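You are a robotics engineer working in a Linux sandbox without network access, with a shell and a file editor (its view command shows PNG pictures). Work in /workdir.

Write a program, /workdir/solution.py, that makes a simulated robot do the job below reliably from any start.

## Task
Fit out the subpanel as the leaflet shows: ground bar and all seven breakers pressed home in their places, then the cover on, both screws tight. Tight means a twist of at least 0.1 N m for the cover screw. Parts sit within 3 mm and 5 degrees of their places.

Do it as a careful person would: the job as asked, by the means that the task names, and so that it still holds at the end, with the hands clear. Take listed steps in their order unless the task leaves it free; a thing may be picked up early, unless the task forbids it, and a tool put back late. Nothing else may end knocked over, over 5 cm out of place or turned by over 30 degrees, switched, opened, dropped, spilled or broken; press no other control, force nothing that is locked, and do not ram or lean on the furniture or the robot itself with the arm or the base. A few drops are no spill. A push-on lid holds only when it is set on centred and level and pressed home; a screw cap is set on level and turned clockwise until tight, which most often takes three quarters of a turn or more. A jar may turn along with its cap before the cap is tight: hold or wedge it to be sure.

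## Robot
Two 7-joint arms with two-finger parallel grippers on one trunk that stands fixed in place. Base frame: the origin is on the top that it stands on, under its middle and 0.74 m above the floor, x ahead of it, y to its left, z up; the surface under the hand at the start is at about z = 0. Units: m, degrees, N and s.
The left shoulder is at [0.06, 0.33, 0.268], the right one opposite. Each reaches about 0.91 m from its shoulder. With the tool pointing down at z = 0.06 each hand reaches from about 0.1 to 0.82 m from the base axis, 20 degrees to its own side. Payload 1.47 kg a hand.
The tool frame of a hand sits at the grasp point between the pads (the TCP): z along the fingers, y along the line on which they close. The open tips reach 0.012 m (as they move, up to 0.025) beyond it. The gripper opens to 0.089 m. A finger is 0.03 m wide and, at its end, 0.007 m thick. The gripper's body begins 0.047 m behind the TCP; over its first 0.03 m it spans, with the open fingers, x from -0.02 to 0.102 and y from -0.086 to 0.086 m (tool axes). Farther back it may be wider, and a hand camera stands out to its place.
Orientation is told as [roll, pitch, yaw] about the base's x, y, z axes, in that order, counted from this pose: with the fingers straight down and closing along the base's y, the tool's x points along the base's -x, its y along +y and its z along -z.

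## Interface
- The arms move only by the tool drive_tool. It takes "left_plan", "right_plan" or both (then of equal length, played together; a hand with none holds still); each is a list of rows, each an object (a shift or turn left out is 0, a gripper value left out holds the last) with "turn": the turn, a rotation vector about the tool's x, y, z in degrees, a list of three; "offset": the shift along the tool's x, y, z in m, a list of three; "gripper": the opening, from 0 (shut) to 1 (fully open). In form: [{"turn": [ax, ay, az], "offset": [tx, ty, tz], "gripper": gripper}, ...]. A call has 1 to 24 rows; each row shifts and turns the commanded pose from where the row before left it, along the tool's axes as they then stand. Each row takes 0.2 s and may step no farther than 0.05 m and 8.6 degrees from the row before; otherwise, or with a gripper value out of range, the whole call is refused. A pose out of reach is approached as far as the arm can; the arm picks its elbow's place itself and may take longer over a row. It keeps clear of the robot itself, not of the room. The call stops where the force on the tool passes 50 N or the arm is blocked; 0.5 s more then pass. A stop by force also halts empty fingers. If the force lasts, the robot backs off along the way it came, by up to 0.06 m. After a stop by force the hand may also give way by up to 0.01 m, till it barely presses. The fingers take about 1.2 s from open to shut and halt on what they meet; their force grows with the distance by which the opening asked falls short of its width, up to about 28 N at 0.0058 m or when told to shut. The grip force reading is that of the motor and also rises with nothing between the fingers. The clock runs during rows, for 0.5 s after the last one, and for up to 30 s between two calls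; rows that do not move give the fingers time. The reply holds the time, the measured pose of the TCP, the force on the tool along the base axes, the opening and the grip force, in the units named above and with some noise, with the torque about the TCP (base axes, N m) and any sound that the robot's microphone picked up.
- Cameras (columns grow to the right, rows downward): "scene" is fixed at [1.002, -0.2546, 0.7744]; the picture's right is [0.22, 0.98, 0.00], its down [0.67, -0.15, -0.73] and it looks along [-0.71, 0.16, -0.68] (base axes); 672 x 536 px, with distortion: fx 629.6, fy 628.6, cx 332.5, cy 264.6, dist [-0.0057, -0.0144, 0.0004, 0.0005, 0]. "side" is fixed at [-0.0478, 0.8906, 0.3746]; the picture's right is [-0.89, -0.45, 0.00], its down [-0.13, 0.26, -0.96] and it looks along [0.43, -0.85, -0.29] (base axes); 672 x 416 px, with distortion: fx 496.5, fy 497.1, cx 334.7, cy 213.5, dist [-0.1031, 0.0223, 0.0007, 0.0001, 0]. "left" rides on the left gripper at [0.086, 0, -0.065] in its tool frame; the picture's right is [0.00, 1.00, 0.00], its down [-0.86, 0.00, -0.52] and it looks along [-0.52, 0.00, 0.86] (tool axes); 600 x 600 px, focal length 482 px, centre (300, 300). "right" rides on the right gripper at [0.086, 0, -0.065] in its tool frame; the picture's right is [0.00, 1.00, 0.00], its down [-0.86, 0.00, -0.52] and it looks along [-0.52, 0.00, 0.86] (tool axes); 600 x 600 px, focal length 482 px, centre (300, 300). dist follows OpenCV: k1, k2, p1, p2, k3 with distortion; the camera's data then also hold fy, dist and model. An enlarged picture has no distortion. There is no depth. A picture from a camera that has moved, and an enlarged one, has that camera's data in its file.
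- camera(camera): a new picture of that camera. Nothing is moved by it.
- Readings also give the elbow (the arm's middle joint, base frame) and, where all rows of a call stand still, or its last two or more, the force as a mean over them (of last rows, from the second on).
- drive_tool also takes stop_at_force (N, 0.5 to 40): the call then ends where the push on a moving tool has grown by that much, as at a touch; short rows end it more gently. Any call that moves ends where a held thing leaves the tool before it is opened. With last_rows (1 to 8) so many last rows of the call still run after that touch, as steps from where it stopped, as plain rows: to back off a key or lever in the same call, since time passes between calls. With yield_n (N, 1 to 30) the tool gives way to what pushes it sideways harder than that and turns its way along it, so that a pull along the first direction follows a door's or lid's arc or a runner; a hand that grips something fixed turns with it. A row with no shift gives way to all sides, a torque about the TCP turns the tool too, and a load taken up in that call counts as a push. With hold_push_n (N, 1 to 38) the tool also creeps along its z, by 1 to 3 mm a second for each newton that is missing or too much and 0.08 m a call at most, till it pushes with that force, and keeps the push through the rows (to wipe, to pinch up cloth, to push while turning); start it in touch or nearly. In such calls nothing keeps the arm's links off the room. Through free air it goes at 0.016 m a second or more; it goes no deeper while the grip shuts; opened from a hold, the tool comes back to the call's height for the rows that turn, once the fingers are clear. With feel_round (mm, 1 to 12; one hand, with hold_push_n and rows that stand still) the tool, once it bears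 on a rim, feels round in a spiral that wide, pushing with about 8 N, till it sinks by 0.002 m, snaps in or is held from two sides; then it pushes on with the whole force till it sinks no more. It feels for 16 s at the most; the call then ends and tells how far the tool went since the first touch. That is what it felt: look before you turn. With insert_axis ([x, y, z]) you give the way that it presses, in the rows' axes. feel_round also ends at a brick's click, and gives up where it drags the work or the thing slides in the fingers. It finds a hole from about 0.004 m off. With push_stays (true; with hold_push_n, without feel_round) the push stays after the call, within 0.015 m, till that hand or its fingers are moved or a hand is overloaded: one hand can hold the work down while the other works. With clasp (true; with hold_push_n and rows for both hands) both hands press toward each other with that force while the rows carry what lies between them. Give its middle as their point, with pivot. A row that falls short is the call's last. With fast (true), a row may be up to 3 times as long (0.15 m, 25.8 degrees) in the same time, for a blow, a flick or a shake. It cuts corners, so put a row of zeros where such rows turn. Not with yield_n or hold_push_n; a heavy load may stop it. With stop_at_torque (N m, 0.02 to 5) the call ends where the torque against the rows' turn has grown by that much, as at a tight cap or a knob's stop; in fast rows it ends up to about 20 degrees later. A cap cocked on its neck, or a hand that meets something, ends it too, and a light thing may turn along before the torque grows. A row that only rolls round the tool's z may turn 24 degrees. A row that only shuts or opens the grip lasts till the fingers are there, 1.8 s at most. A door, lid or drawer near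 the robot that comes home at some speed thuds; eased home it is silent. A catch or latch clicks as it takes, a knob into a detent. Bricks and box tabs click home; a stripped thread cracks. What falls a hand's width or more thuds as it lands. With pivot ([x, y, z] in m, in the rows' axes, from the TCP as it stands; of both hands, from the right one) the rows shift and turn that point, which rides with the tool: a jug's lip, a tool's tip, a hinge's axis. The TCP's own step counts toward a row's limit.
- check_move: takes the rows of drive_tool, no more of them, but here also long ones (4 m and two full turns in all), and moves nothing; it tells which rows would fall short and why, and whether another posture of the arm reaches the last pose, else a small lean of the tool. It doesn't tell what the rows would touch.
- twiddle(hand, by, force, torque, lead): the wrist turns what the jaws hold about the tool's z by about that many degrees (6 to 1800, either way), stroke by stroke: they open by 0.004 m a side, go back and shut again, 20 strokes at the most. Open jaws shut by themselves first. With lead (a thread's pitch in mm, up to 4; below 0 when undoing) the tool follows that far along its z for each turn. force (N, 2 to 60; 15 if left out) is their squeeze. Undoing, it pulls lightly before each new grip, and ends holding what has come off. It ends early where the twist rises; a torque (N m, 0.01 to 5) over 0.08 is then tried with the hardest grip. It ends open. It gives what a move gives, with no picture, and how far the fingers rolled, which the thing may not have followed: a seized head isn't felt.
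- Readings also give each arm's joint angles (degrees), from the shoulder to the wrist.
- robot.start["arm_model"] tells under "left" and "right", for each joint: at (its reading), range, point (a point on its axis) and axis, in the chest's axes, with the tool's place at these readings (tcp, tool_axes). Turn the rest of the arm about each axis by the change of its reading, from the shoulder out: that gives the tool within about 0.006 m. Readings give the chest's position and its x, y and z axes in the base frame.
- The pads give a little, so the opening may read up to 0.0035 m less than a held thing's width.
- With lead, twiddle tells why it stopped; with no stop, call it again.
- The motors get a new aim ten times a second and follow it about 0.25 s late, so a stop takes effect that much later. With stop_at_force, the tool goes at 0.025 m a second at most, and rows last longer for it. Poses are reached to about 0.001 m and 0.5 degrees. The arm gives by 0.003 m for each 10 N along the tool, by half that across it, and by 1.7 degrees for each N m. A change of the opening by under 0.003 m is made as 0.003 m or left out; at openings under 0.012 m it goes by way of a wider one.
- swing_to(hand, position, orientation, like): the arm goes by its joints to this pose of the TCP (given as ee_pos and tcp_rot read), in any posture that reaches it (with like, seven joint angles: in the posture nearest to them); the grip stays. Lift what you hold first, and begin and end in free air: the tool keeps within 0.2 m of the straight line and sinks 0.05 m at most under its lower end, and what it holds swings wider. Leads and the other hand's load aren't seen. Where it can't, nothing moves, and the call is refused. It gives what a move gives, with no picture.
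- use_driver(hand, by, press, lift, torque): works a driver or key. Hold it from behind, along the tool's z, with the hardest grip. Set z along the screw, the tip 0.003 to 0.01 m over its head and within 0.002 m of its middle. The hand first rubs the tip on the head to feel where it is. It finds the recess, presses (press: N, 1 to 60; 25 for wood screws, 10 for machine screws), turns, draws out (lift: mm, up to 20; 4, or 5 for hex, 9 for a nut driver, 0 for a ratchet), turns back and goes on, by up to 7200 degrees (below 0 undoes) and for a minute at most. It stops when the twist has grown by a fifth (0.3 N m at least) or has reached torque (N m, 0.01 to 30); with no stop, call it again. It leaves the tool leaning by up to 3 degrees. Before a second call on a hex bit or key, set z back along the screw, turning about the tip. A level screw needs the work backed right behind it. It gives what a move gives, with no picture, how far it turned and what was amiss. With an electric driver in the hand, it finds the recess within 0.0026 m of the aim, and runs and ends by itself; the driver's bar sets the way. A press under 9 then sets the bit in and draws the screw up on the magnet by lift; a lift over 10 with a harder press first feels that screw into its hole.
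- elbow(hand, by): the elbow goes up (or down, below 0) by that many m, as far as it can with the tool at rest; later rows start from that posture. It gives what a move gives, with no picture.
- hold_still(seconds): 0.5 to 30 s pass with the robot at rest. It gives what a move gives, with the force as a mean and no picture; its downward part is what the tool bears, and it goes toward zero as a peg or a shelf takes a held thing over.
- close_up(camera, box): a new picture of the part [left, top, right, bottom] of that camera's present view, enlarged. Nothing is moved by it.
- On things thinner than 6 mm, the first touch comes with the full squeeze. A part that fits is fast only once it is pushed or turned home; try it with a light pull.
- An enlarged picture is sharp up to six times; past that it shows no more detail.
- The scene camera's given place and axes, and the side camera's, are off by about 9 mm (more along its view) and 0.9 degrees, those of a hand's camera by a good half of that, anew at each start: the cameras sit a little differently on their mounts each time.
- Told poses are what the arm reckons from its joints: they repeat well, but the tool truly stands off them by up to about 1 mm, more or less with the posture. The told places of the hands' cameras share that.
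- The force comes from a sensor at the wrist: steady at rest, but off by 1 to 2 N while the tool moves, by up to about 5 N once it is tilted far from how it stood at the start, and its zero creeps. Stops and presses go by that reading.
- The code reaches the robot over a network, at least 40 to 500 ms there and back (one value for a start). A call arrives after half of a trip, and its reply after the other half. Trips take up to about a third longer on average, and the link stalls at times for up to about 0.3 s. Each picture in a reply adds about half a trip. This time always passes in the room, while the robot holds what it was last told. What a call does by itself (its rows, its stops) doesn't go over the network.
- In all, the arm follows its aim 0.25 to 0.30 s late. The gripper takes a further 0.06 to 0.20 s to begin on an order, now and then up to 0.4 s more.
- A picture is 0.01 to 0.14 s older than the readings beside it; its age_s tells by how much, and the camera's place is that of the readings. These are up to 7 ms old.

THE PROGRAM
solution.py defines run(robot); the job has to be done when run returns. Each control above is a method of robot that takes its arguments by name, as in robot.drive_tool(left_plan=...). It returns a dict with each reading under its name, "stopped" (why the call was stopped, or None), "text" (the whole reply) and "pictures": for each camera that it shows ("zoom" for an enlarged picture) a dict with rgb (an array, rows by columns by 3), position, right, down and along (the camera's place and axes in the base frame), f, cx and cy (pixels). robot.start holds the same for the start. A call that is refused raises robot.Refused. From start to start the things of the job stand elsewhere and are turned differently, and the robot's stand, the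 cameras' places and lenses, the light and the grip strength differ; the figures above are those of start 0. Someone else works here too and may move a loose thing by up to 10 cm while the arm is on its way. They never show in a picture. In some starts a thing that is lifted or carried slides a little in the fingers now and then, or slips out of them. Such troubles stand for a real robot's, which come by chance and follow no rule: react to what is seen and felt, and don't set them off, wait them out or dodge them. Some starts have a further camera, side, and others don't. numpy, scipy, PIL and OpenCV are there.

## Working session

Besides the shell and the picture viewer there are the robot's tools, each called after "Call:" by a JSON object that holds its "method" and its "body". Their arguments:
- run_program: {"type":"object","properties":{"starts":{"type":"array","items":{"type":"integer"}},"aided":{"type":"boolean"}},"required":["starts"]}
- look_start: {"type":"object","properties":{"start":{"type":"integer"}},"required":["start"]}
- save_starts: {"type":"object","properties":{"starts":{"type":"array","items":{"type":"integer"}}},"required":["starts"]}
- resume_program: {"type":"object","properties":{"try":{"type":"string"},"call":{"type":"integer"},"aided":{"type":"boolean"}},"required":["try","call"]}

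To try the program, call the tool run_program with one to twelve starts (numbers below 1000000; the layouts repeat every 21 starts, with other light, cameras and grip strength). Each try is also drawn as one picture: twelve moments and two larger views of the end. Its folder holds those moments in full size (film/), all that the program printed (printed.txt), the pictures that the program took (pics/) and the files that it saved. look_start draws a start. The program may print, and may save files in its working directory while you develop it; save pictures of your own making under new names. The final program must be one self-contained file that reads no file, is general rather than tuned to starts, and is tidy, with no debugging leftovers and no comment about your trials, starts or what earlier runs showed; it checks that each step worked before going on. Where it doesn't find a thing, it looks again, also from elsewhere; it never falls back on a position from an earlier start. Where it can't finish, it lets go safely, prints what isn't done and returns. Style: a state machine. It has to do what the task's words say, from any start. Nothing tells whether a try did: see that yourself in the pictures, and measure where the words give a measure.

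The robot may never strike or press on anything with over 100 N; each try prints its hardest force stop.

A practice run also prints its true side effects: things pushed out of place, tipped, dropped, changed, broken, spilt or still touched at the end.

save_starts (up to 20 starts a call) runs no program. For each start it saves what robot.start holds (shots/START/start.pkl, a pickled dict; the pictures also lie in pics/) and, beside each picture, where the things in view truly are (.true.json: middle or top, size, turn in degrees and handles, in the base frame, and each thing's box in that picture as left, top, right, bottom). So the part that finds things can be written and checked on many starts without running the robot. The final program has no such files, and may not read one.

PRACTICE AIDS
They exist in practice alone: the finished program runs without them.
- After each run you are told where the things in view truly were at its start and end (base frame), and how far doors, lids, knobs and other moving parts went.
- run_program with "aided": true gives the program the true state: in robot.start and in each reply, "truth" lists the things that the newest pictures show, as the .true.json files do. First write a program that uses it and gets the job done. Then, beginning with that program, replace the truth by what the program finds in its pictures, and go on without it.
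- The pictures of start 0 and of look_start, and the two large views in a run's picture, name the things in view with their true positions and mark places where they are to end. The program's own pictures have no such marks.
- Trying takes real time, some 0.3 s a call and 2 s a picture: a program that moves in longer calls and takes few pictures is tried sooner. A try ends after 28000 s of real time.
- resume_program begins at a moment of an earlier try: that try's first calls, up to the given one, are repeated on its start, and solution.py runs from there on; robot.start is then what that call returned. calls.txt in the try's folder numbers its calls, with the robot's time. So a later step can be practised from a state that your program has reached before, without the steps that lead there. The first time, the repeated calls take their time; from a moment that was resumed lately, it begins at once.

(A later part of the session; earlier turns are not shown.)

```bash
cd /workdir/dev/src; cat 10_geometry.py 20_shapes.py
```

```text
import contextlib
import functools
import itertools
from typing import NamedTuple

import cv2
import numpy as np
from scipy.sparse.csgraph import dijkstra
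from scipy.spatial.transform import Rotation

MM = 1e-3


# ------------------------------------------------------------------------------------------------
# Poses and boxes. A pose is a 4 x 4 matrix; most helpers also take stacks of them.
# ------------------------------------------------------------------------------------------------

def pose(rotation=None, position=(0, 0, 0)):
    T = np.eye(4)
    if rotation is not None:
        T[:3, :3] = rotation
    T[:3, 3] = position
    return T


def shift(x=0.0, y=0.0, z=0.0):
    return pose(None, (x, y, z))


def turn(axis, degrees):
    return pose(Rotation.from_euler(axis, degrees, degrees=True).as_matrix())


def nudge(step):
    """The pose of a small step: three shifts, then a rotation vector in radians."""
    return pose(Rotation.from_rotvec(step[3:]).as_matrix(), step[:3])


def inverse(T):
    return np.linalg.inv(T)


def apply(T, points):
    return np.asarray(points) @ T[:3, :3].T + T[:3, 3]


def raised(T, height):
    return shift(z=height) @ T


def heading(vector):
    return float(np.degrees(np.arctan2(vector[1], vector[0])))


def angle_between(A, B):
    cosine = (np.trace(A[:3, :3].T @ B[:3, :3]) - 1) / 2
    return float(np.degrees(np.arccos(np.clip(cosine, -1, 1))))


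def distance(A, B):
    return float(np.linalg.norm(A[:3, 3] - B[:3, 3]))


def tilt_of(T):
    """Degrees between a pose's z axis and the vertical."""
    return float(np.degrees(np.arccos(np.clip(T[2, 2], -1, 1))))


def between(A, B, share):
    spin = Rotation.from_matrix(A[:3, :3].T @ B[:3, :3]).as_rotvec()
    return pose(A[:3, :3] @ Rotation.from_rotvec(spin * share).as_matrix(),
                A[:3, 3] + share * (B[:3, 3] - A[:3, 3]))


DOWN = np.diag([-1.0, 1.0, -1.0, 1.0])     # the tool pointing down at zero roll, pitch and yaw
CORNERS = np.array(list(itertools.product((0, 1), repeat=3)))


def box_mm(x0, x1, y0, y1, z0, z1):
    return np.array([[x0, y0, z0], [x1, y1, z1]], float) * MM


def corners_of(boxes):
    """The eight corners of each box, given as [low, high]."""
    boxes = np.asarray(boxes)
    return boxes[..., :1, :] + CORNERS * (boxes[..., 1:, :] - boxes[..., :1, :])


class Solids:
    """A set of boxes, each standing at its own pose."""

    def __init__(self, items=()):
        items = [(T, box) for T, boxes in items for box in boxes]
        self.axes = np.array([T[:3, :3] for T, _ in items]).reshape(-1, 3, 3)
        self.centre = np.array([apply(T, box.mean(0)) for T, box in items]).reshape(-1, 3)
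        self.half = np.array([(box[1] - box[0]) / 2 for _, box in items]).reshape(-1, 3)

    def gap_to_points(self, points):
        """Distance from each point to the nearest box."""
        if not len(self.half):
            return np.full(points.shape[:-1], np.inf)
        flat = points.reshape(-1, 3)
        local = flat @ self.axes - np.einsum("mi,mij->mj", self.centre, self.axes)[:, None]
        outside = np.maximum(np.abs(local) - self.half[:, None], 0)
        return np.sqrt((outside ** 2).sum(-1).min(0)).reshape(points.shape[:-1])

    def gap_to_boxes(self, poses, boxes, enough=0.04):
        """Least gap, by separating axes, between these solids and `boxes` at each of `poses`."""
        gaps = np.full((len(poses), len(boxes)), enough)
        if not len(self.half):
            return gaps
        half = (boxes[:, 1] - boxes[:, 0]) / 2
        centre = np.einsum("nij,kj->nki", poses[:, :3, :3], boxes.mean(1)) + poses[:, None, :3, 3]
        local = centre.reshape(-1, 3) @ self.axes - np.einsum("mi,mij->mj", self.centre, self.axes)[:, None]
        rough = np.linalg.norm(np.maximum(np.abs(local) - self.half[:, None], 0), axis=-1)
        m, n, k = np.nonzero(rough.reshape(-1, *gaps.shape) < np.linalg.norm(half, axis=1) + enough)
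        if not len(m):
            return gaps
        t = local.reshape(len(self.half), *gaps.shape, 3)[m, n, k]
        R = self.axes[m].transpose(0, 2, 1) @ poses[n, :3, :3]
        size, a, b = np.abs(R), self.half[m], half[k]
        best = np.maximum((np.abs(t) - a - np.einsum("pij,pj->pi", size, b)).max(1),
                          (np.abs(np.einsum("pi,pij->pj", t, R)) - b - np.einsum("pi,pij->pj", a, size)).max(1))
        for i, j in itertools.product(range(3), repeat=2):
            i1, i2, j1, j2 = (i + 1) % 3, (i + 2) % 3, (j + 1) % 3, (j + 2) % 3
            apart = (np.abs(t[:, i2] * R[:, i1, j] - t[:, i1] * R[:, i2, j])
                     - a[:, i1] * size[:, i2, j] - a[:, i2] * size[:, i1, j]
                     - b[:, j1] * size[:, i, j2] - b[:, j2] * size[:, i, j1])
            length = np.hypot(R[:, i1, j], R[:, i2, j])
            best = np.maximum(best, np.where(length > 0.05, apart / np.maximum(length, 0.05), -1.0))
        np.minimum.at(gaps, (n, k), best)
        return gaps

    def hide(self, points, eye, slack=0.0003):
        """Which of the points a box hides from the eye."""
        if not len(self.half):
            return np.zeros(len(points), bool)
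        offset = np.einsum("mi,mij->mj", self.centre, self.axes)[:, None]
        start = points @ self.axes - offset
        ray = (eye - points) @ self.axes
        ray[np.abs(ray) < 1e-9] = 1e-9
        half = np.maximum(self.half[:, None] - slack, 1e-5)
        a, b = (-half - start) / ray, (half - start) / ray
        enter, leave = np.minimum(a, b).max(-1), np.maximum(a, b).min(-1)
        return ((enter < leave) & (leave > 0) & (enter < 1)).any(0)


# ------------------------------------------------------------------------------------------------
# The shapes of the parts and of the hand. Each part's frame is that of the panel once it is fitted:
# x towards the slot numbers, y towards slot 1, z up from the part's underside.
# ------------------------------------------------------------------------------------------------

def line_marks(a, b, spacing, bright=(0, 0, 0)):
    """Rows of [point, direction, way to the brighter side] along a straight edge."""
    a, b = np.asarray(a, float), np.asarray(b, float)
    length = np.linalg.norm(b - a)
    count = max(2, int(length / spacing))
    points = a + ((np.arange(count) + 1) / (count + 1))[:, None] * (b - a)
    return np.hstack([points, np.tile(np.r_[(b - a) / length, bright], (count, 1))])


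def rectangle_marks(x0, x1, y0, y1, z, spacing, inside=0):
    """A level rectangle (mm) whose inside is brighter (1), darker (-1) or either (0)."""
    corner = np.array([(x0, y0, z), (x1, y0, z), (x1, y1, z), (x0, y1, z)]) * MM
    inward = np.array([(0, 1, 0), (-1, 0, 0), (0, -1, 0), (1, 0, 0)])
    return np.vstack([line_marks(corner[i], corner[(i + 1) % 4], spacing * MM, inside * inward[i])
                      for i in range(4)])


def circle_marks(x, y, z, radius, count, inside=0):
    angle = np.arange(count) * 2 * np.pi / count
    outward = np.c_[np.cos(angle), np.sin(angle), 0 * angle]
    return np.hstack([(np.array([x, y, z]) + radius * outward) * MM,
                      np.cross((0, 0, 1), outward), -inside * outward])


def box_marks(box, spacing):
    corner = corners_of(box)
    return np.vstack([line_marks(corner[i], corner[j], spacing * MM)
                      for i, j in itertools.combinations(range(8), 2) if i ^ j in (1, 2, 4)])


UPWARD = {"+z": np.eye(4), "-z": turn("x", 180), "+y": turn("x", 90), "-y": turn("x", -90),
          "+x": turn("y", -90), "-x": turn("y", 90)}


class Shape:
    """The boxes that a thing fills, and the edges by which it is located."""

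    twin = None         # a turn that leaves the outline as it is, but not the way round
    ups = ("+z",)       # the axes that may be upward when it rests

    def __init__(self, boxes, marks=([],)):
        self.boxes = np.array(boxes)
        self.marks = np.vstack(marks)
        self.bounds = np.array([self.boxes[:, 0].min(0), self.boxes[:, 1].max(0)])
        self.middle = self.bounds.mean(0)
        self.radius = np.linalg.norm(self.bounds[1] - self.middle)

    def marks_from(self, eye):
        """The marks to use when the shape is seen from `eye`, given in its own frame."""
        return self.marks

    def evidence(self, shot, T, others):
        """How much the picture's colours speak for this pose rather than for one with the same outline."""
        return 0.0

    def lookalikes(self, T):
        """The resting poses that may be taken for this one from afar."""
        return [T]

    def joined(self, other, T):
        """This shape with another one fitted to it at pose T."""
        corners = apply(T, corners_of(other.boxes))
        marks = other.marks_from(np.array((0.0, 0.1, 1.0)))
        marks = np.hstack([apply(T, marks[:, :3]), marks[:, 3:6] @ T[:3, :3].T, marks[:, 6:] @ T[:3, :3].T])
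        return Shape(np.vstack([self.boxes, np.stack([corners.min(1), corners.max(1)], 1)]), [self.marks, marks])

    def resting(self, up, x=0.0, y=0.0, yaw=0.0):
        """The pose with the named axis ("+z", "-y", ...) upward and the middle above (x, y)."""
        tipped = UPWARD[up] @ shift(*-self.middle)
        return shift(x, y, -apply(tipped, corners_of(self.bounds))[:, 2].min()) @ turn("z", yaw) @ tipped

    def settled(self, T):
        """The resting pose nearest to this one."""
        def nearest(up):
            spin = T[:3, :3] @ self.resting(up)[:3, :3].T
            return self.resting(up, *apply(T, self.middle)[:2], heading((spin[0, 0] + spin[1, 1], spin[1, 0] - spin[0, 1])))
        return min(map(nearest, self.ups), key=lambda rest: angle_between(rest, T))


class ScrewShape(Shape):
    """A shank and a head, both round, so its marks are its outline as seen."""

    PARTS = ((2.8 * MM, 0.3 * MM, 20 * MM), (5.4 * MM, 20 * MM, 23.6 * MM))     # radius, from z, to z

    def __init__(self):
        super().__init__([box_mm(-2.4, 2.4, -2.4, 2.4, 0, 20), box_mm(-4.6, 4.6, -4.6, 4.6, 20.3, 23.3)])

    def marks_from(self, eye):
        side = np.cross((0, 0, 1), eye)
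        side /= np.linalg.norm(side)
        marks = []
        for radius, low, high in self.PARTS:
            for way in (side, -side):
                marks.append(line_marks(radius * way + (0, 0, low), radius * way + (0, 0, high), 0.8 * MM))
            for z, outward in ((low, -1), (high, 1)):
                ring = circle_marks(0, 0, z / MM, radius / MM - 0.2, 32)
                marks.append(ring[(ring[:, :2] @ eye[:2] < 0) == (outward * (eye[2] - z) > 0)])
        return np.vstack(marks)

    def resting(self, up, x=0.0, y=0.0, yaw=0.0):
        """Lying on the edge of its head and on its tip, with the head towards `yaw`."""
        return shift(x, y, 4.25 * MM) @ turn("z", yaw) @ turn("y", 81.3) @ shift(*-self.middle)


class BarShape(Shape):
    """Its faces mirror the bench when seen at a slant, so only the one that faces the eye is used."""

    twin = shift(z=0.016) @ turn("y", 180)
    ups = ("+z", "-z", "+x", "-x")

    def __init__(self):
        box = box_mm(-6, 6, -55, 55, 0, 16)
        edges = [box_marks(box, spacing) for spacing in (4, 1.3)]
        super().__init__([box], [edges[0][edges[0][:, 4] != 0], edges[1][edges[1][:, 4] == 0]]
                         + [circle_marks(0, y, 16.2, 3.4, 6) for y in np.linspace(-45, 45, 8)]
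                         + [rectangle_marks(-3.1, 3.1, y - 3.1, y + 3.1, 0, 2) for y in (-40, 40)])

    def marks_from(self, eye):
        offset = eye - self.middle
        axis = np.argmax(np.abs(offset) * (1.0, 0.3, 1.0))
        level = self.bounds[int(offset[axis] > 0), axis]
        return self.marks[np.abs(self.marks[:, axis] - level) < 1e-6]

    def evidence(self, shot, T, others):
        """The brass heads on its top are warmer than the gaps between them."""
        probes = apply(T, np.linspace((0, -45, 17), (0, 45, 17), 15) * MM)
        warmth = np.where(shot.sees(probes, Solids([(T, self.boxes), *others])), -shot.at(shot.cool, probes), np.nan)
        return np.nansum(np.clip(warmth[2:-1:2] - (warmth[1:-2:2] + warmth[3::2]) / 2, -0.1, 0.3) - 0.08)

    def lookalikes(self, T):
        return [self.resting(up, *apply(T, self.middle)[:2], heading(T[:3, 1]) - 90) for up in self.ups]


class BreakerShape(Shape):
    """A dark body, a coloured cap, a toggle to one side and a white dot on the shoulder below it."""

    twin = turn("z", 180)
    ups = ("+z", "+y", "-y", "+x", "-x")

    def __init__(self, poles):
        half, toggle = np.array([12.3, 6.0]) + 14.0 * (poles - 1)
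        boxes = [box_mm(-37, 37, -half, half, 0, 45), box_mm(-20, 20, -half, half, 45, 59.8),
                 box_mm(-11.8, -4.2, -toggle, toggle, 59.8, 69.7)]
        self.dots = np.array([(-29, 28 * pole - 14 * (poles - 1), 45) for pole in range(poles)]) * MM
        super().__init__(boxes, [box_marks(box, spacing) for box, spacing in zip(boxes, (4, 3, 3))]
                         + [circle_marks(*dot / MM, 1.7, 6, 1) for dot in self.dots])

    def evidence(self, shot, T, others):
        """The toggle hides the colour of what is behind it, and the dot is bright."""
        blockers = Solids([(T, self.boxes[:2]), *others])
        toggle = corners_of(self.boxes[2] + [[2 * MM], [-2 * MM]])
        total = 0.0
        for probes, measure in ((toggle, lambda c: -np.ptp(c, axis=1) / 2), (self.dots, lambda c: c.mean(1) / 6)):
            here, mirrored = apply(T, probes), apply(T @ self.twin, probes)
            seen = shot.sees(here, blockers) & shot.sees(mirrored, blockers)
            total += np.mean(seen * (measure(shot.at(shot.soft, here)) - measure(shot.at(shot.soft, mirrored))))
        return total / 2


SLOT_PITCH = 0.028
RIM_HEIGHT = 0.058
BOSSES = ((-0.0685, 0.1245), (0.0685, -0.1245))


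def panel_shape():
    walls = [box_mm(-82, -79, -135, 135, 0, 58), box_mm(79, 82, -135, 135, 0, 58),
             box_mm(-82, 82, -135, -132, 0, 58), box_mm(-82, 82, 132, 135, 0, 58)]
    inner = [box_mm(-70, -54, -60, 60, 0, 30), box_mm(-40, -38, -113, 113, 0, 26),
             box_mm(38, 40, -113, 113, 0, 26), box_mm(-79, 79, -132, 132, 0, 3),
             box_mm(-11, 11, -158, 158, 0, 6)]
    marks = [rectangle_marks(-82, 82, -135, 135, 58, 8), rectangle_marks(-79, 79, -132, 132, 58, 8, -1)]
    for x, y in np.array(BOSSES) / MM:
        inner.append(box_mm(x - 6, x + 6, y - 6, y + 6, 0, 58))
        marks += [circle_marks(x, y, 58, 7.9, 12, 1), circle_marks(x, y, 58, 2.1, 16, -1)]
    marks += [circle_marks(-62, y, 38, 2.1, 8, 1) for y in (-40, 40)]
    marks += [rectangle_marks(47.3, 60.0, y - 6.15, y + 6.15, 3.5, 5, 1) for y in np.arange(-98, 99, 28)]
    return Shape(walls + inner, marks)


def cover_shape():
    half = np.array([box_mm(21.7, 86, -120.4, 139, 0, 2), box_mm(21.7, 64.4, -139, -119, 0, 2),
                     box_mm(72.6, 86, -139, -119, 0, 2), box_mm(63, 74, -139, -128.6, 0, 2),
                     box_mm(-23, 23, -139, -112.5, 0, 2)])
    plate = [*half, *np.sort(half * (-1, -1, 1), axis=1)]
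    knob = box_mm(38.4, 51.4, -27.3, 27.3, 2, 21)
    marks = [rectangle_marks(-86, 86, -139, 139, 2, 8), rectangle_marks(-21.7, 21.7, -112.5, 112.5, 2, 8),
             rectangle_marks(-57, -28.8, -112.3, 112.3, 2, 8, 1), box_marks(knob, 5)]
    marks += [rectangle_marks(x - 4.1, x + 4.1, y - 4.1, y + 4.1, 2, 1.6) for x, y in np.array(BOSSES) / MM]
    return Shape(plate + [knob], marks)


class LeafletShape(Shape):
    """A leaning board on a foot. Its frame lies in its lower edge, z up the face and x into it."""

    def __init__(self):
        super().__init__([box_mm(0, 4, -210, 210, 0, 304), box_mm(0, 60, -210, 210, 0, 290)])

    def resting(self, up, x=0.0, y=0.0, yaw=0.0):
        return shift(x, y) @ turn("z", yaw) @ turn("y", 29.8)


SHAPES = {
    "panel": panel_shape(),
    "leaflet": LeafletShape(),
    "block": Shape([box_mm(-45, 45, -16, 16, 0, 14)]),
    "cover": cover_shape(),
    "screw": ScrewShape(),
    "bar": BarShape(),
    "red": BreakerShape(2),
    "yellow": BreakerShape(1),
    "blue": BreakerShape(1),
    "green": BreakerShape(1),
}

OPEN = 0.0889
CAMERA_MOUNT = pose(np.array([[0, 1, 0], [-0.8567, 0, -0.5158], [-0.5158, 0, 0.8567]]).T, (0.086, 0, -0.065))
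CAMERA_LEAN = 31.05      # degrees between the camera's axis and the tool's


def tip_reach(opening):
    """How far the finger tips reach beyond the TCP: the fingers swing on 55 mm links."""
    return float(np.sqrt(0.055 ** 2 - (opening / 2 - 0.009) ** 2) - 0.0299)


def finger_boxes(opening):
    """Pairs of boxes, from the tips back to the knuckles."""
    w, tip = opening / 2 / MM, tip_reach(opening) / MM
    right = [box_mm(-15, 15, w, w + 7, tip - 7.5, tip), box_mm(-15, 15, w, w + 14, tip - 42, tip - 7.5),
             box_mm(-16, 16, w, w + 23, tip - 50, tip - 42), box_mm(-16, 16, w - 5, w + 33, tip - 58, tip - 50),
             box_mm(-17, 17, 10, w + 45, -95, tip - 58)]
    return np.array([side for box in right for side in (box, box[::-1] * (0, -1, 0) + box * (1, 0, 1))])


HAND_BODY = np.array([box_mm(-26, 26, -48, 48, -77, -47), box_mm(-38, 38, -52, 52, -155, -77),
                      box_mm(-56, -20, -20, 20, -118, -70), box_mm(68, 104, -17, 17, -92, -52),
                      box_mm(30, 75, -6, 6, -128, -80), box_mm(-46, 46, -56, 56, -215, -155)])


def hand_boxes(opening):
    return np.vstack([finger_boxes(opening), HAND_BODY])
```

```bash
cd /workdir/dev/src; cat 30_arm.py 40_shot.py 41_thing.py
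```

```text
# ------------------------------------------------------------------------------------------------
# Arm kinematics, for many postures at once. Joint angles are in radians.
# ------------------------------------------------------------------------------------------------

FOLDING = np.radians([0, 0, 0, 5, 0, 0, 0])     # the elbow may fold right up to its limit


def skew(v):
    return np.array([[0, -v[2], v[1]], [v[2], 0, -v[0]], [-v[1], v[0], 0]])


class Arm:
    def __init__(self, name, start):
        model = start["arm_model"][name]
        chest = pose(np.array(start["chest axes"], float).T, start["chest position"])
        self.name = name
        self.reference = np.radians(model["at"])
        self.limits = np.radians(model["range"])
        self.points = apply(chest, model["point"])
        self.axes = np.array(model["axis"]) @ chest[:3, :3].T
        self.axes /= np.linalg.norm(self.axes, axis=1, keepdims=True)
        self.skews = np.array([skew(axis) for axis in self.axes])
        self.tool = chest @ pose(Rotation.from_matrix(np.array(model["tool_axes"]).T).as_matrix(), model["tcp"])
        self.shoulder = self.points[0]
        self.handed = np.sign(self.axes[0, 2])
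        self.ball_link, self.ball_centre, self.ball_radius = self._balls()

    def _balls(self):
        """Balls that enclose the links from the shoulder to the flange."""
        shoulder, _, upper, elbow, wrist, _, flange = self.points
        forearm = wrist + self.axes[4] * ((elbow - wrist) @ self.axes[4])
        knuckle = flange + self.axes[6] * ((wrist - flange) @ self.axes[6])
        balls = [(1, shoulder + share * (upper - shoulder), 0.075) for share in (0.0, 0.35, 0.7)]
        balls += [(2, elbow, 0.095)]
        balls += [(3, forearm + share * (wrist - forearm), 0.062) for share in (0.1, 0.33, 0.56, 0.78)]
        balls += [(4, wrist, 0.07), (5, knuckle, 0.058), (5, (knuckle + flange) / 2, 0.052)]
        return tuple(np.array(column) for column in zip(*balls))

    def _links(self, q):
        """Rotation and shift of each link from the reference posture."""
        change = q - self.reference
        R, p = np.broadcast_to(np.eye(3), (len(q), 3, 3)), np.zeros((len(q), 3))
        rotations, shifts = [], []
        for K, point, angle in zip(self.skews, self.points, change.T):
            own = np.eye(3) + np.sin(angle)[:, None, None] * K + (1 - np.cos(angle))[:, None, None] * (K @ K)
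            turned = R @ own
            R, p = turned, p + R @ point - turned @ point
            rotations.append(R)
            shifts.append(p)
        return np.stack(rotations, 1), np.stack(shifts, 1)

    def _tool_of(self, R, p):
        T = np.tile(np.eye(4), (len(R), 1, 1))
        T[:, :3, :3] = R[:, 6] @ self.tool[:3, :3]
        T[:, :3, 3] = R[:, 6] @ self.tool[:3, 3] + p[:, 6]
        return T

    def layout(self, q):
        """The tool's poses and the centres of the arm's balls."""
        R, p = self._links(q)
        balls = np.einsum("nkij,kj->nki", R[:, self.ball_link], self.ball_centre) + p[:, self.ball_link]
        return self._tool_of(R, p), balls

    def solve(self, targets, q, rounds=25):
        """Damped least squares from the postures q. Gives the postures and which of them got there."""
        low, high = self.limits.T
        for step in range(rounds + 1):
            R, p = self._links(q)
            T = self._tool_of(R, p)
            twist = Rotation.from_matrix(targets[:, :3, :3] @ T[:, :3, :3].transpose(0, 2, 1)).as_rotvec()
            error = np.hstack([targets[:, :3, 3] - T[:, :3, 3], 0.25 * twist])
            size = np.linalg.norm(error, axis=1)
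            if step == rounds or size.max() < 1e-4:
                return q, size < 5e-4
            axes = np.einsum("nkij,kj->nki", R, self.axes)
            points = np.einsum("nkij,kj->nki", R, self.points) + p
            J = np.concatenate([np.cross(axes, T[:, None, :3, 3] - points), 0.25 * axes], axis=2)
            damping = (1e-5 + 0.05 * size ** 2)[:, None, None] * np.eye(6)
            move = (J @ np.linalg.solve(J.transpose(0, 2, 1) @ J + damping, error[..., None]))[..., 0]
            move *= np.minimum(1, 0.5 / np.maximum(np.abs(move).max(1, keepdims=True), 1e-9))
            q = q + move
            q[:, ::2] = (q[:, ::2] + np.pi) % (2 * np.pi) - np.pi
            q[:, 1::2] = np.clip(q[:, 1::2], low[1::2], high[1::2])

    def seeds(self, targets, swivel, flipped=False):
        """Elbow-up postures that nearly reach the targets, with the upper arm rolled by `swivel`."""
        upper, fore = 0.2977, 0.3512
        wrist = targets[:, :3, 3] - 0.247 * targets[:, :3, 2] - self.shoulder
        out = np.maximum(np.hypot(wrist[:, 0], wrist[:, 1]) + 0.06 * targets[:, 2, 2], 0.05)
        span = np.clip(np.hypot(out, wrist[:, 2]), 0.12, 0.63)
        bend = np.arccos((upper ** 2 + fore ** 2 - span ** 2) / (2 * upper * fore))
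        lift = np.arccos((upper ** 2 + span ** 2 - fore ** 2) / (2 * upper * span))
        q = np.zeros((len(targets), 7))
        q[:, 0] = np.arctan2(wrist[:, 1], wrist[:, 0]) - swivel
        q[:, 1] = np.pi / 2 - np.arctan2(wrist[:, 2], out) - lift - 0.177
        q[:, 2] = swivel
        q[:, 3] = np.pi + 0.4 - bend
        forearm = (Rotation.from_euler("ZYZ", q[:, :3]) * Rotation.from_rotvec(q[:, 3:4] * (0, 1, 0))).as_matrix()
        rest = forearm.transpose(0, 2, 1) @ targets[:, :3, :3] * (-1, -1, 1)
        q[:, 4] = np.arctan2(rest[:, 1, 2], rest[:, 0, 2])
        q[:, 5] = np.arccos(np.clip(rest[:, 2, 2], -1, 1))
        q[:, 6] = np.arctan2(rest[:, 2, 1], -rest[:, 2, 0])
        if flipped:
            q[:, 4:] = q[:, 4:] * (1, -1, 1) + (np.pi, 0, np.pi)
        q[:, ::2] = (q[:, ::2] * self.handed + np.pi) % (2 * np.pi) - np.pi
        return q

    def strain(self, q):
        """How awkward postures are: twisted, near a limit or near a singularity. Infinite if unusable."""
        room = np.degrees(np.minimum(q - self.limits[:, 0], self.limits[:, 1] - q + FOLDING)).min(1)
        back, elbow, wrist = np.degrees([-q[:, 1], q[:, 3], np.abs(q[:, 5])])
        cost = (0.25 * q[:, 2] ** 2 + 0.2 * q[:, 4] ** 2 + 0.03 * q[:, 6] ** 2 + 0.5 * (q[:, 5] < 0)
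                + (np.maximum(25 - room, 0) / 15) ** 2 + (np.maximum(60 - elbow, 0) / 20) ** 2
                + (np.maximum(25 - wrist, 0) / 15) ** 2 + (np.maximum(back - 50, 0) / 10) ** 2)
        return np.where((room > 6) & (elbow > 33) & (wrist > 8), cost, np.inf)


# ------------------------------------------------------------------------------------------------
# Pictures, and the fitting of known shapes to their edges
# ------------------------------------------------------------------------------------------------

def blurred(image, sigma):
    return cv2.GaussianBlur(image, (0, 0), sigma)


class Shot:
    """One picture of a hand camera, with the pose of the hand that took it."""

    def __init__(self, picture, hand, tcp, opening, arms=()):
        told = Rotation.from_matrix(np.array([picture["right"], picture["down"], picture["along"]]).T)
        self.hand = hand
        self.tool = pose(told.as_matrix() @ CAMERA_MOUNT[:3, :3].T, tcp)
        self.rgb = np.asarray(picture["rgb"])
        self.focal = float(picture["f"])
        self.centre = np.array([picture["cx"], picture["cy"]], float)
        self.size = np.array(self.rgb.shape[1::-1])
        margin = np.array([[-1.5 * MM], [1.5 * MM]])
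        self.robot = Solids([(self.tool, finger_boxes(opening)[:6] + margin), *arms])

    def soft(self):
        return blurred(np.sqrt(self.rgb.astype(np.float32) + 4), 0.8)

    def level(self):
        return np.log(blurred(self.rgb.astype(np.float32), 1.0) + 10)

    @property
    def bright(self):
        return self.level[..., 1].copy()

    def cool(self):
        """Blue over red: high on grey things and low on wood, in light and in shade alike."""
        return self.level[..., 2] - self.level[..., 0]

    def inky(self):
        """High on dark plastic. Shade makes wood darker but also warmer, which cancels here."""
        return 2 * self.cool - self.bright

    @property
    def camera(self):
        return self.tool @ self.hand.mount

    def project(self, points):
        camera = self.camera
        local = (np.asarray(points) - camera[:3, 3]) @ camera[:3, :3]
        return local[..., :2] / np.maximum(local[..., 2:], 1e-3) * self.focal + self.centre

    def rays(self, pixels):
        flat = (np.asarray(pixels, float) - self.centre) / self.focal
        return np.concatenate([flat, np.ones_like(flat[..., :1])], -1) @ self.camera[:3, :3].T

    def on_level(self, pixels, height):
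        """Where the rays through these pixels meet the level plane at this height."""
        eye, rays = self.camera[:3, 3], self.rays(pixels)
        return eye + rays * ((height - eye[2]) / np.minimum(rays[..., 2:], -0.02))

    def at(self, image, points):
        """The values of one of this picture's images at points in space."""
        return sample(image, self.project(points)[None])[0]

    def inside(self, pixels, border=0.0):
        return ((pixels > border) & (pixels < self.size - border)).all(-1)

    def sees(self, points, blockers=None, border=4.0):
        eye = self.camera[:3, 3]
        seen = self.inside(self.project(points), border) & ~self.robot.hide(points, eye)
        return seen if blockers is None else seen & ~blockers.hide(points, eye)


def sample(image, pixels):
    """Bilinear samples of an image at an array of pixel positions (rows by columns by 2)."""
    grid = (pixels - 0.5).astype(np.float32)
    return cv2.remap(image, grid[..., 0], grid[..., 1], cv2.INTER_LINEAR, borderMode=cv2.BORDER_REPLICATE)


class Edges:
    """The picture edges found near the visible marks of a shape at pose T.

    For each mark: `point` in the base frame, `miss` in pixels, and `slope`, by which the miss
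    shrinks when the point moves.
    """

    def __init__(self, shot, shape, T, radius, blockers):
        marks = shape.marks_from(apply(inverse(T), shot.camera[:3, 3]))
        points = apply(T, marks[:, :3])
        seen = shot.sees(points, blockers, radius + 2)
        points, marks = points[seen], marks[seen]
        self.visible = len(points)
        self.point, self.slope, self.miss = np.zeros((0, 3)), np.zeros((0, 3)), np.zeros(0)
        if not self.visible:
            return
        pixel = shot.project(points)
        moves = np.stack([(shot.project(points + 1e-5 * axis) - pixel) / 1e-5 for axis in np.eye(3)], -1)
        along = np.einsum("nij,nj->ni", moves, marks[:, 3:6] @ T[:3, :3].T)
        along /= np.maximum(np.linalg.norm(along, axis=1, keepdims=True), 1e-9)
        across = along[:, ::-1] * (-1, 1)
        slope = np.einsum("ni,nij->nj", across, moves)
        sign = np.sign(np.einsum("ni,ni->n", slope, marks[:, 6:9] @ T[:3, :3].T))

        steps = np.arange(-radius - 1.0, radius + 1.01, 0.5)
        line = pixel[:, None] + steps[None, :, None] * across[:, None]
        profile = sum(sample(shot.soft, line + side * along[:, None]) for side in (-2, -1, 0, 1, 2)) / 5
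        change = profile[:, 2:] - profile[:, :-2]
        strength = np.linalg.norm(change, axis=2) * (sign[:, None] * change.sum(2) >= 0)
        left, middle, right = strength[:, :-2], strength[:, 1:-1], strength[:, 2:]
        steps = steps[2:-2]
        peaks = np.where((middle >= left) & (middle > right) & (middle > 0.22), np.sqrt(middle), 0)
        best = (peaks * np.exp(-0.4 * (steps / radius) ** 2)).argmax(1)
        rows = np.arange(len(best))
        found = peaks[rows, best] > 0
        a, b, c = left[rows, best], middle[rows, best], right[rows, best]
        miss = steps[best] + 0.25 * (a - c) / np.minimum(a - 2 * b + c, -1e-6)
        self.point, self.slope, self.miss = points[found], slope[found], miss[found]

    def rows(self, frame):
        """How each miss shrinks under a small step (shift, turn) of the shape in this frame."""
        slope = self.slope @ frame[:3, :3]
        return np.hstack([slope, np.cross(apply(inverse(frame), self.point), slope)])


def robust_step(rows, miss, so_far, sigma, scale):
    """The step that best explains the misses, given a prior of `sigma` on the whole step."""
    step, weight = np.zeros(len(sigma)), np.ones(len(miss))
    for width in (3.0, 2.0, 1.4, 1.0, 1.0):
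        weight = 1 / (1 + ((miss - rows @ step) / (width * scale)) ** 2) ** 2
        weight /= max(scale, 1.0) ** 2
        normal = rows.T @ (rows * weight[:, None]) + np.diag(1 / sigma ** 2)
        step = np.linalg.solve(normal, rows.T @ (weight * miss) - so_far / sigma ** 2)
    return step


def spread(x, y, z, roll, pitch, yaw):
    """A prior on a step, from mm and degrees."""
    return np.r_[np.array([x, y, z]) * MM, np.radians([roll, pitch, yaw])]


LYING = spread(20, 20, 0.05, 0.02, 0.02, 20)


NEAR, WIDE = (6, 4, 2.5, 2), (13, 9, 6, 4, 2.5, 2)


def fit(shape, T, shots, sigma=LYING, frame=None, radii=WIDE[1:], others=()):
    """Refine a pose by the edges. Gives the pose and the share of visible marks that lie on an edge.

    The edges are sought within each of `radii` in turn: in pixels, or in quarter mm where that is more.
    """
    frame = shift(*apply(T, shape.middle)) if frame is None else frame
    unit = max([1.0] + [shot.focal * 0.25 * MM / distance(shot.camera, frame) for shot in shots])
    so_far, share = np.zeros(6), 0.0
    for radius in radii:
        blockers = Solids([(T, shape.boxes), *others])
        edges = [Edges(shot, shape, T, radius * unit, blockers) for shot in shots]
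        miss = np.concatenate([e.miss for e in edges]) / unit
        if len(miss) < 8:
            return T, 0.0
        rows = np.vstack([e.rows(frame) for e in edges]) / unit
        step = robust_step(rows, miss, so_far, sigma, max(radius / 3, 0.7))
        so_far += step
        T = frame @ nudge(step) @ inverse(frame) @ T
        share = np.sum(np.abs(miss - rows @ step) < 1.2) / sum(e.visible for e in edges)
    return T, float(share)


def best_fit(shape, poses, shots, others):
    """The fit, from one of these resting poses, that edges and colours bear out best."""
    radii = (16, 13, *WIDE) if shape.radius > 0.1 else WIDE[1:]
    fits = [fit(shape, T, shots, radii=radii, others=others) for T in poses]
    return max(fits, key=lambda found: found[1] + 0.3 * sum(shape.evidence(shot, found[0], others) for shot in shots))


def calibrate(hand, panel, shots, others=()):
    """Find how the hand's camera truly sits, and where the panel stands, from several views of it."""
    shape = SHAPES["panel"]
    sigma = np.r_[spread(20, 20, 0.3, 0.05, 0.05, 10), spread(6, 6, 6, 1, 1, 1),
                  np.tile(spread(0.1, 0.1, 0.1, 0.01, 0.01, 0.01), len(shots))]
    so_far, share = np.zeros(len(sigma)), 0.0
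    # Each view is first fitted freely, so that its edges are matched whatever the mount's error.
    loose = spread(8, 8, 8, 1, 1, 2)
    seen = [fit(shape, panel, [shot], loose, radii=(16, 12, 8, 5, 3, 2), others=others) for shot in shots]
    seen = [inverse(shot.camera) @ T for shot, (T, _) in zip(shots, seen)]
    for _ in range(3):
        blocks, misses, visible = [], [], 0
        for k, shot in enumerate(shots):
            T = shot.camera @ seen[k]
            edges = Edges(shot, shape, T, 2, Solids([(T, shape.boxes), *others]))
            own = 12 + 6 * k
            expected = shot.camera @ inverse(nudge(so_far[own:own + 6])) @ inverse(shot.camera) @ panel
            moved = apply(expected @ inverse(T), edges.point) - edges.point
            block = np.zeros((len(edges.miss), len(sigma)))
            block[:, :6] = edges.rows(panel)
            block[:, 6:12] = block[:, own:own + 6] = -edges.rows(shot.camera)
            blocks.append(block)
            misses.append(edges.miss - np.einsum("ni,ni->n", edges.slope, moved))
            visible += edges.visible
        rows, miss = np.vstack(blocks), np.concatenate(misses)
        step = robust_step(rows, miss, so_far, sigma, max(np.median(np.abs(miss)), 0.7))
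        so_far += step
        panel, hand.mount = panel @ nudge(step[:6]), hand.mount @ nudge(step[6:12])
        share = np.sum(np.abs(miss - rows @ step) < 1.2) / max(visible, 1)
    return panel, float(share)


BREAKERS = ("red", "yellow", "blue", "green")
NAMES = {"bar": "ground bar", **{colour: f"{colour} breaker" for colour in BREAKERS}}


class Thing:
    """Something on the bench or in a hand, at pose T."""

    def __init__(self, kind, T):
        self.kind, self.shape, self.T = kind, SHAPES[kind], T
        self.trust = 0.0        # how much the pictures so far speak for its way round

    @property
    def name(self):
        return NAMES.get(self.kind, self.kind)

    @property
    def middle(self):
        return apply(self.T, self.shape.middle)

    @property
    def solid(self):
        return self.T, self.shape.boxes

    def settle(self, shots, others):
        """Weigh what these pictures say of its way round."""
        if self.shape.twin is None:
            return
        twin, evidence = self.T @ self.shape.twin, self.shape.evidence
        trust = self.trust + sum(evidence(shot, self.T, others) - evidence(shot, twin, others) for shot in shots)
        self.T, self.trust = twin if trust < 0 else self.T, min(abs(trust), 1.0)
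```

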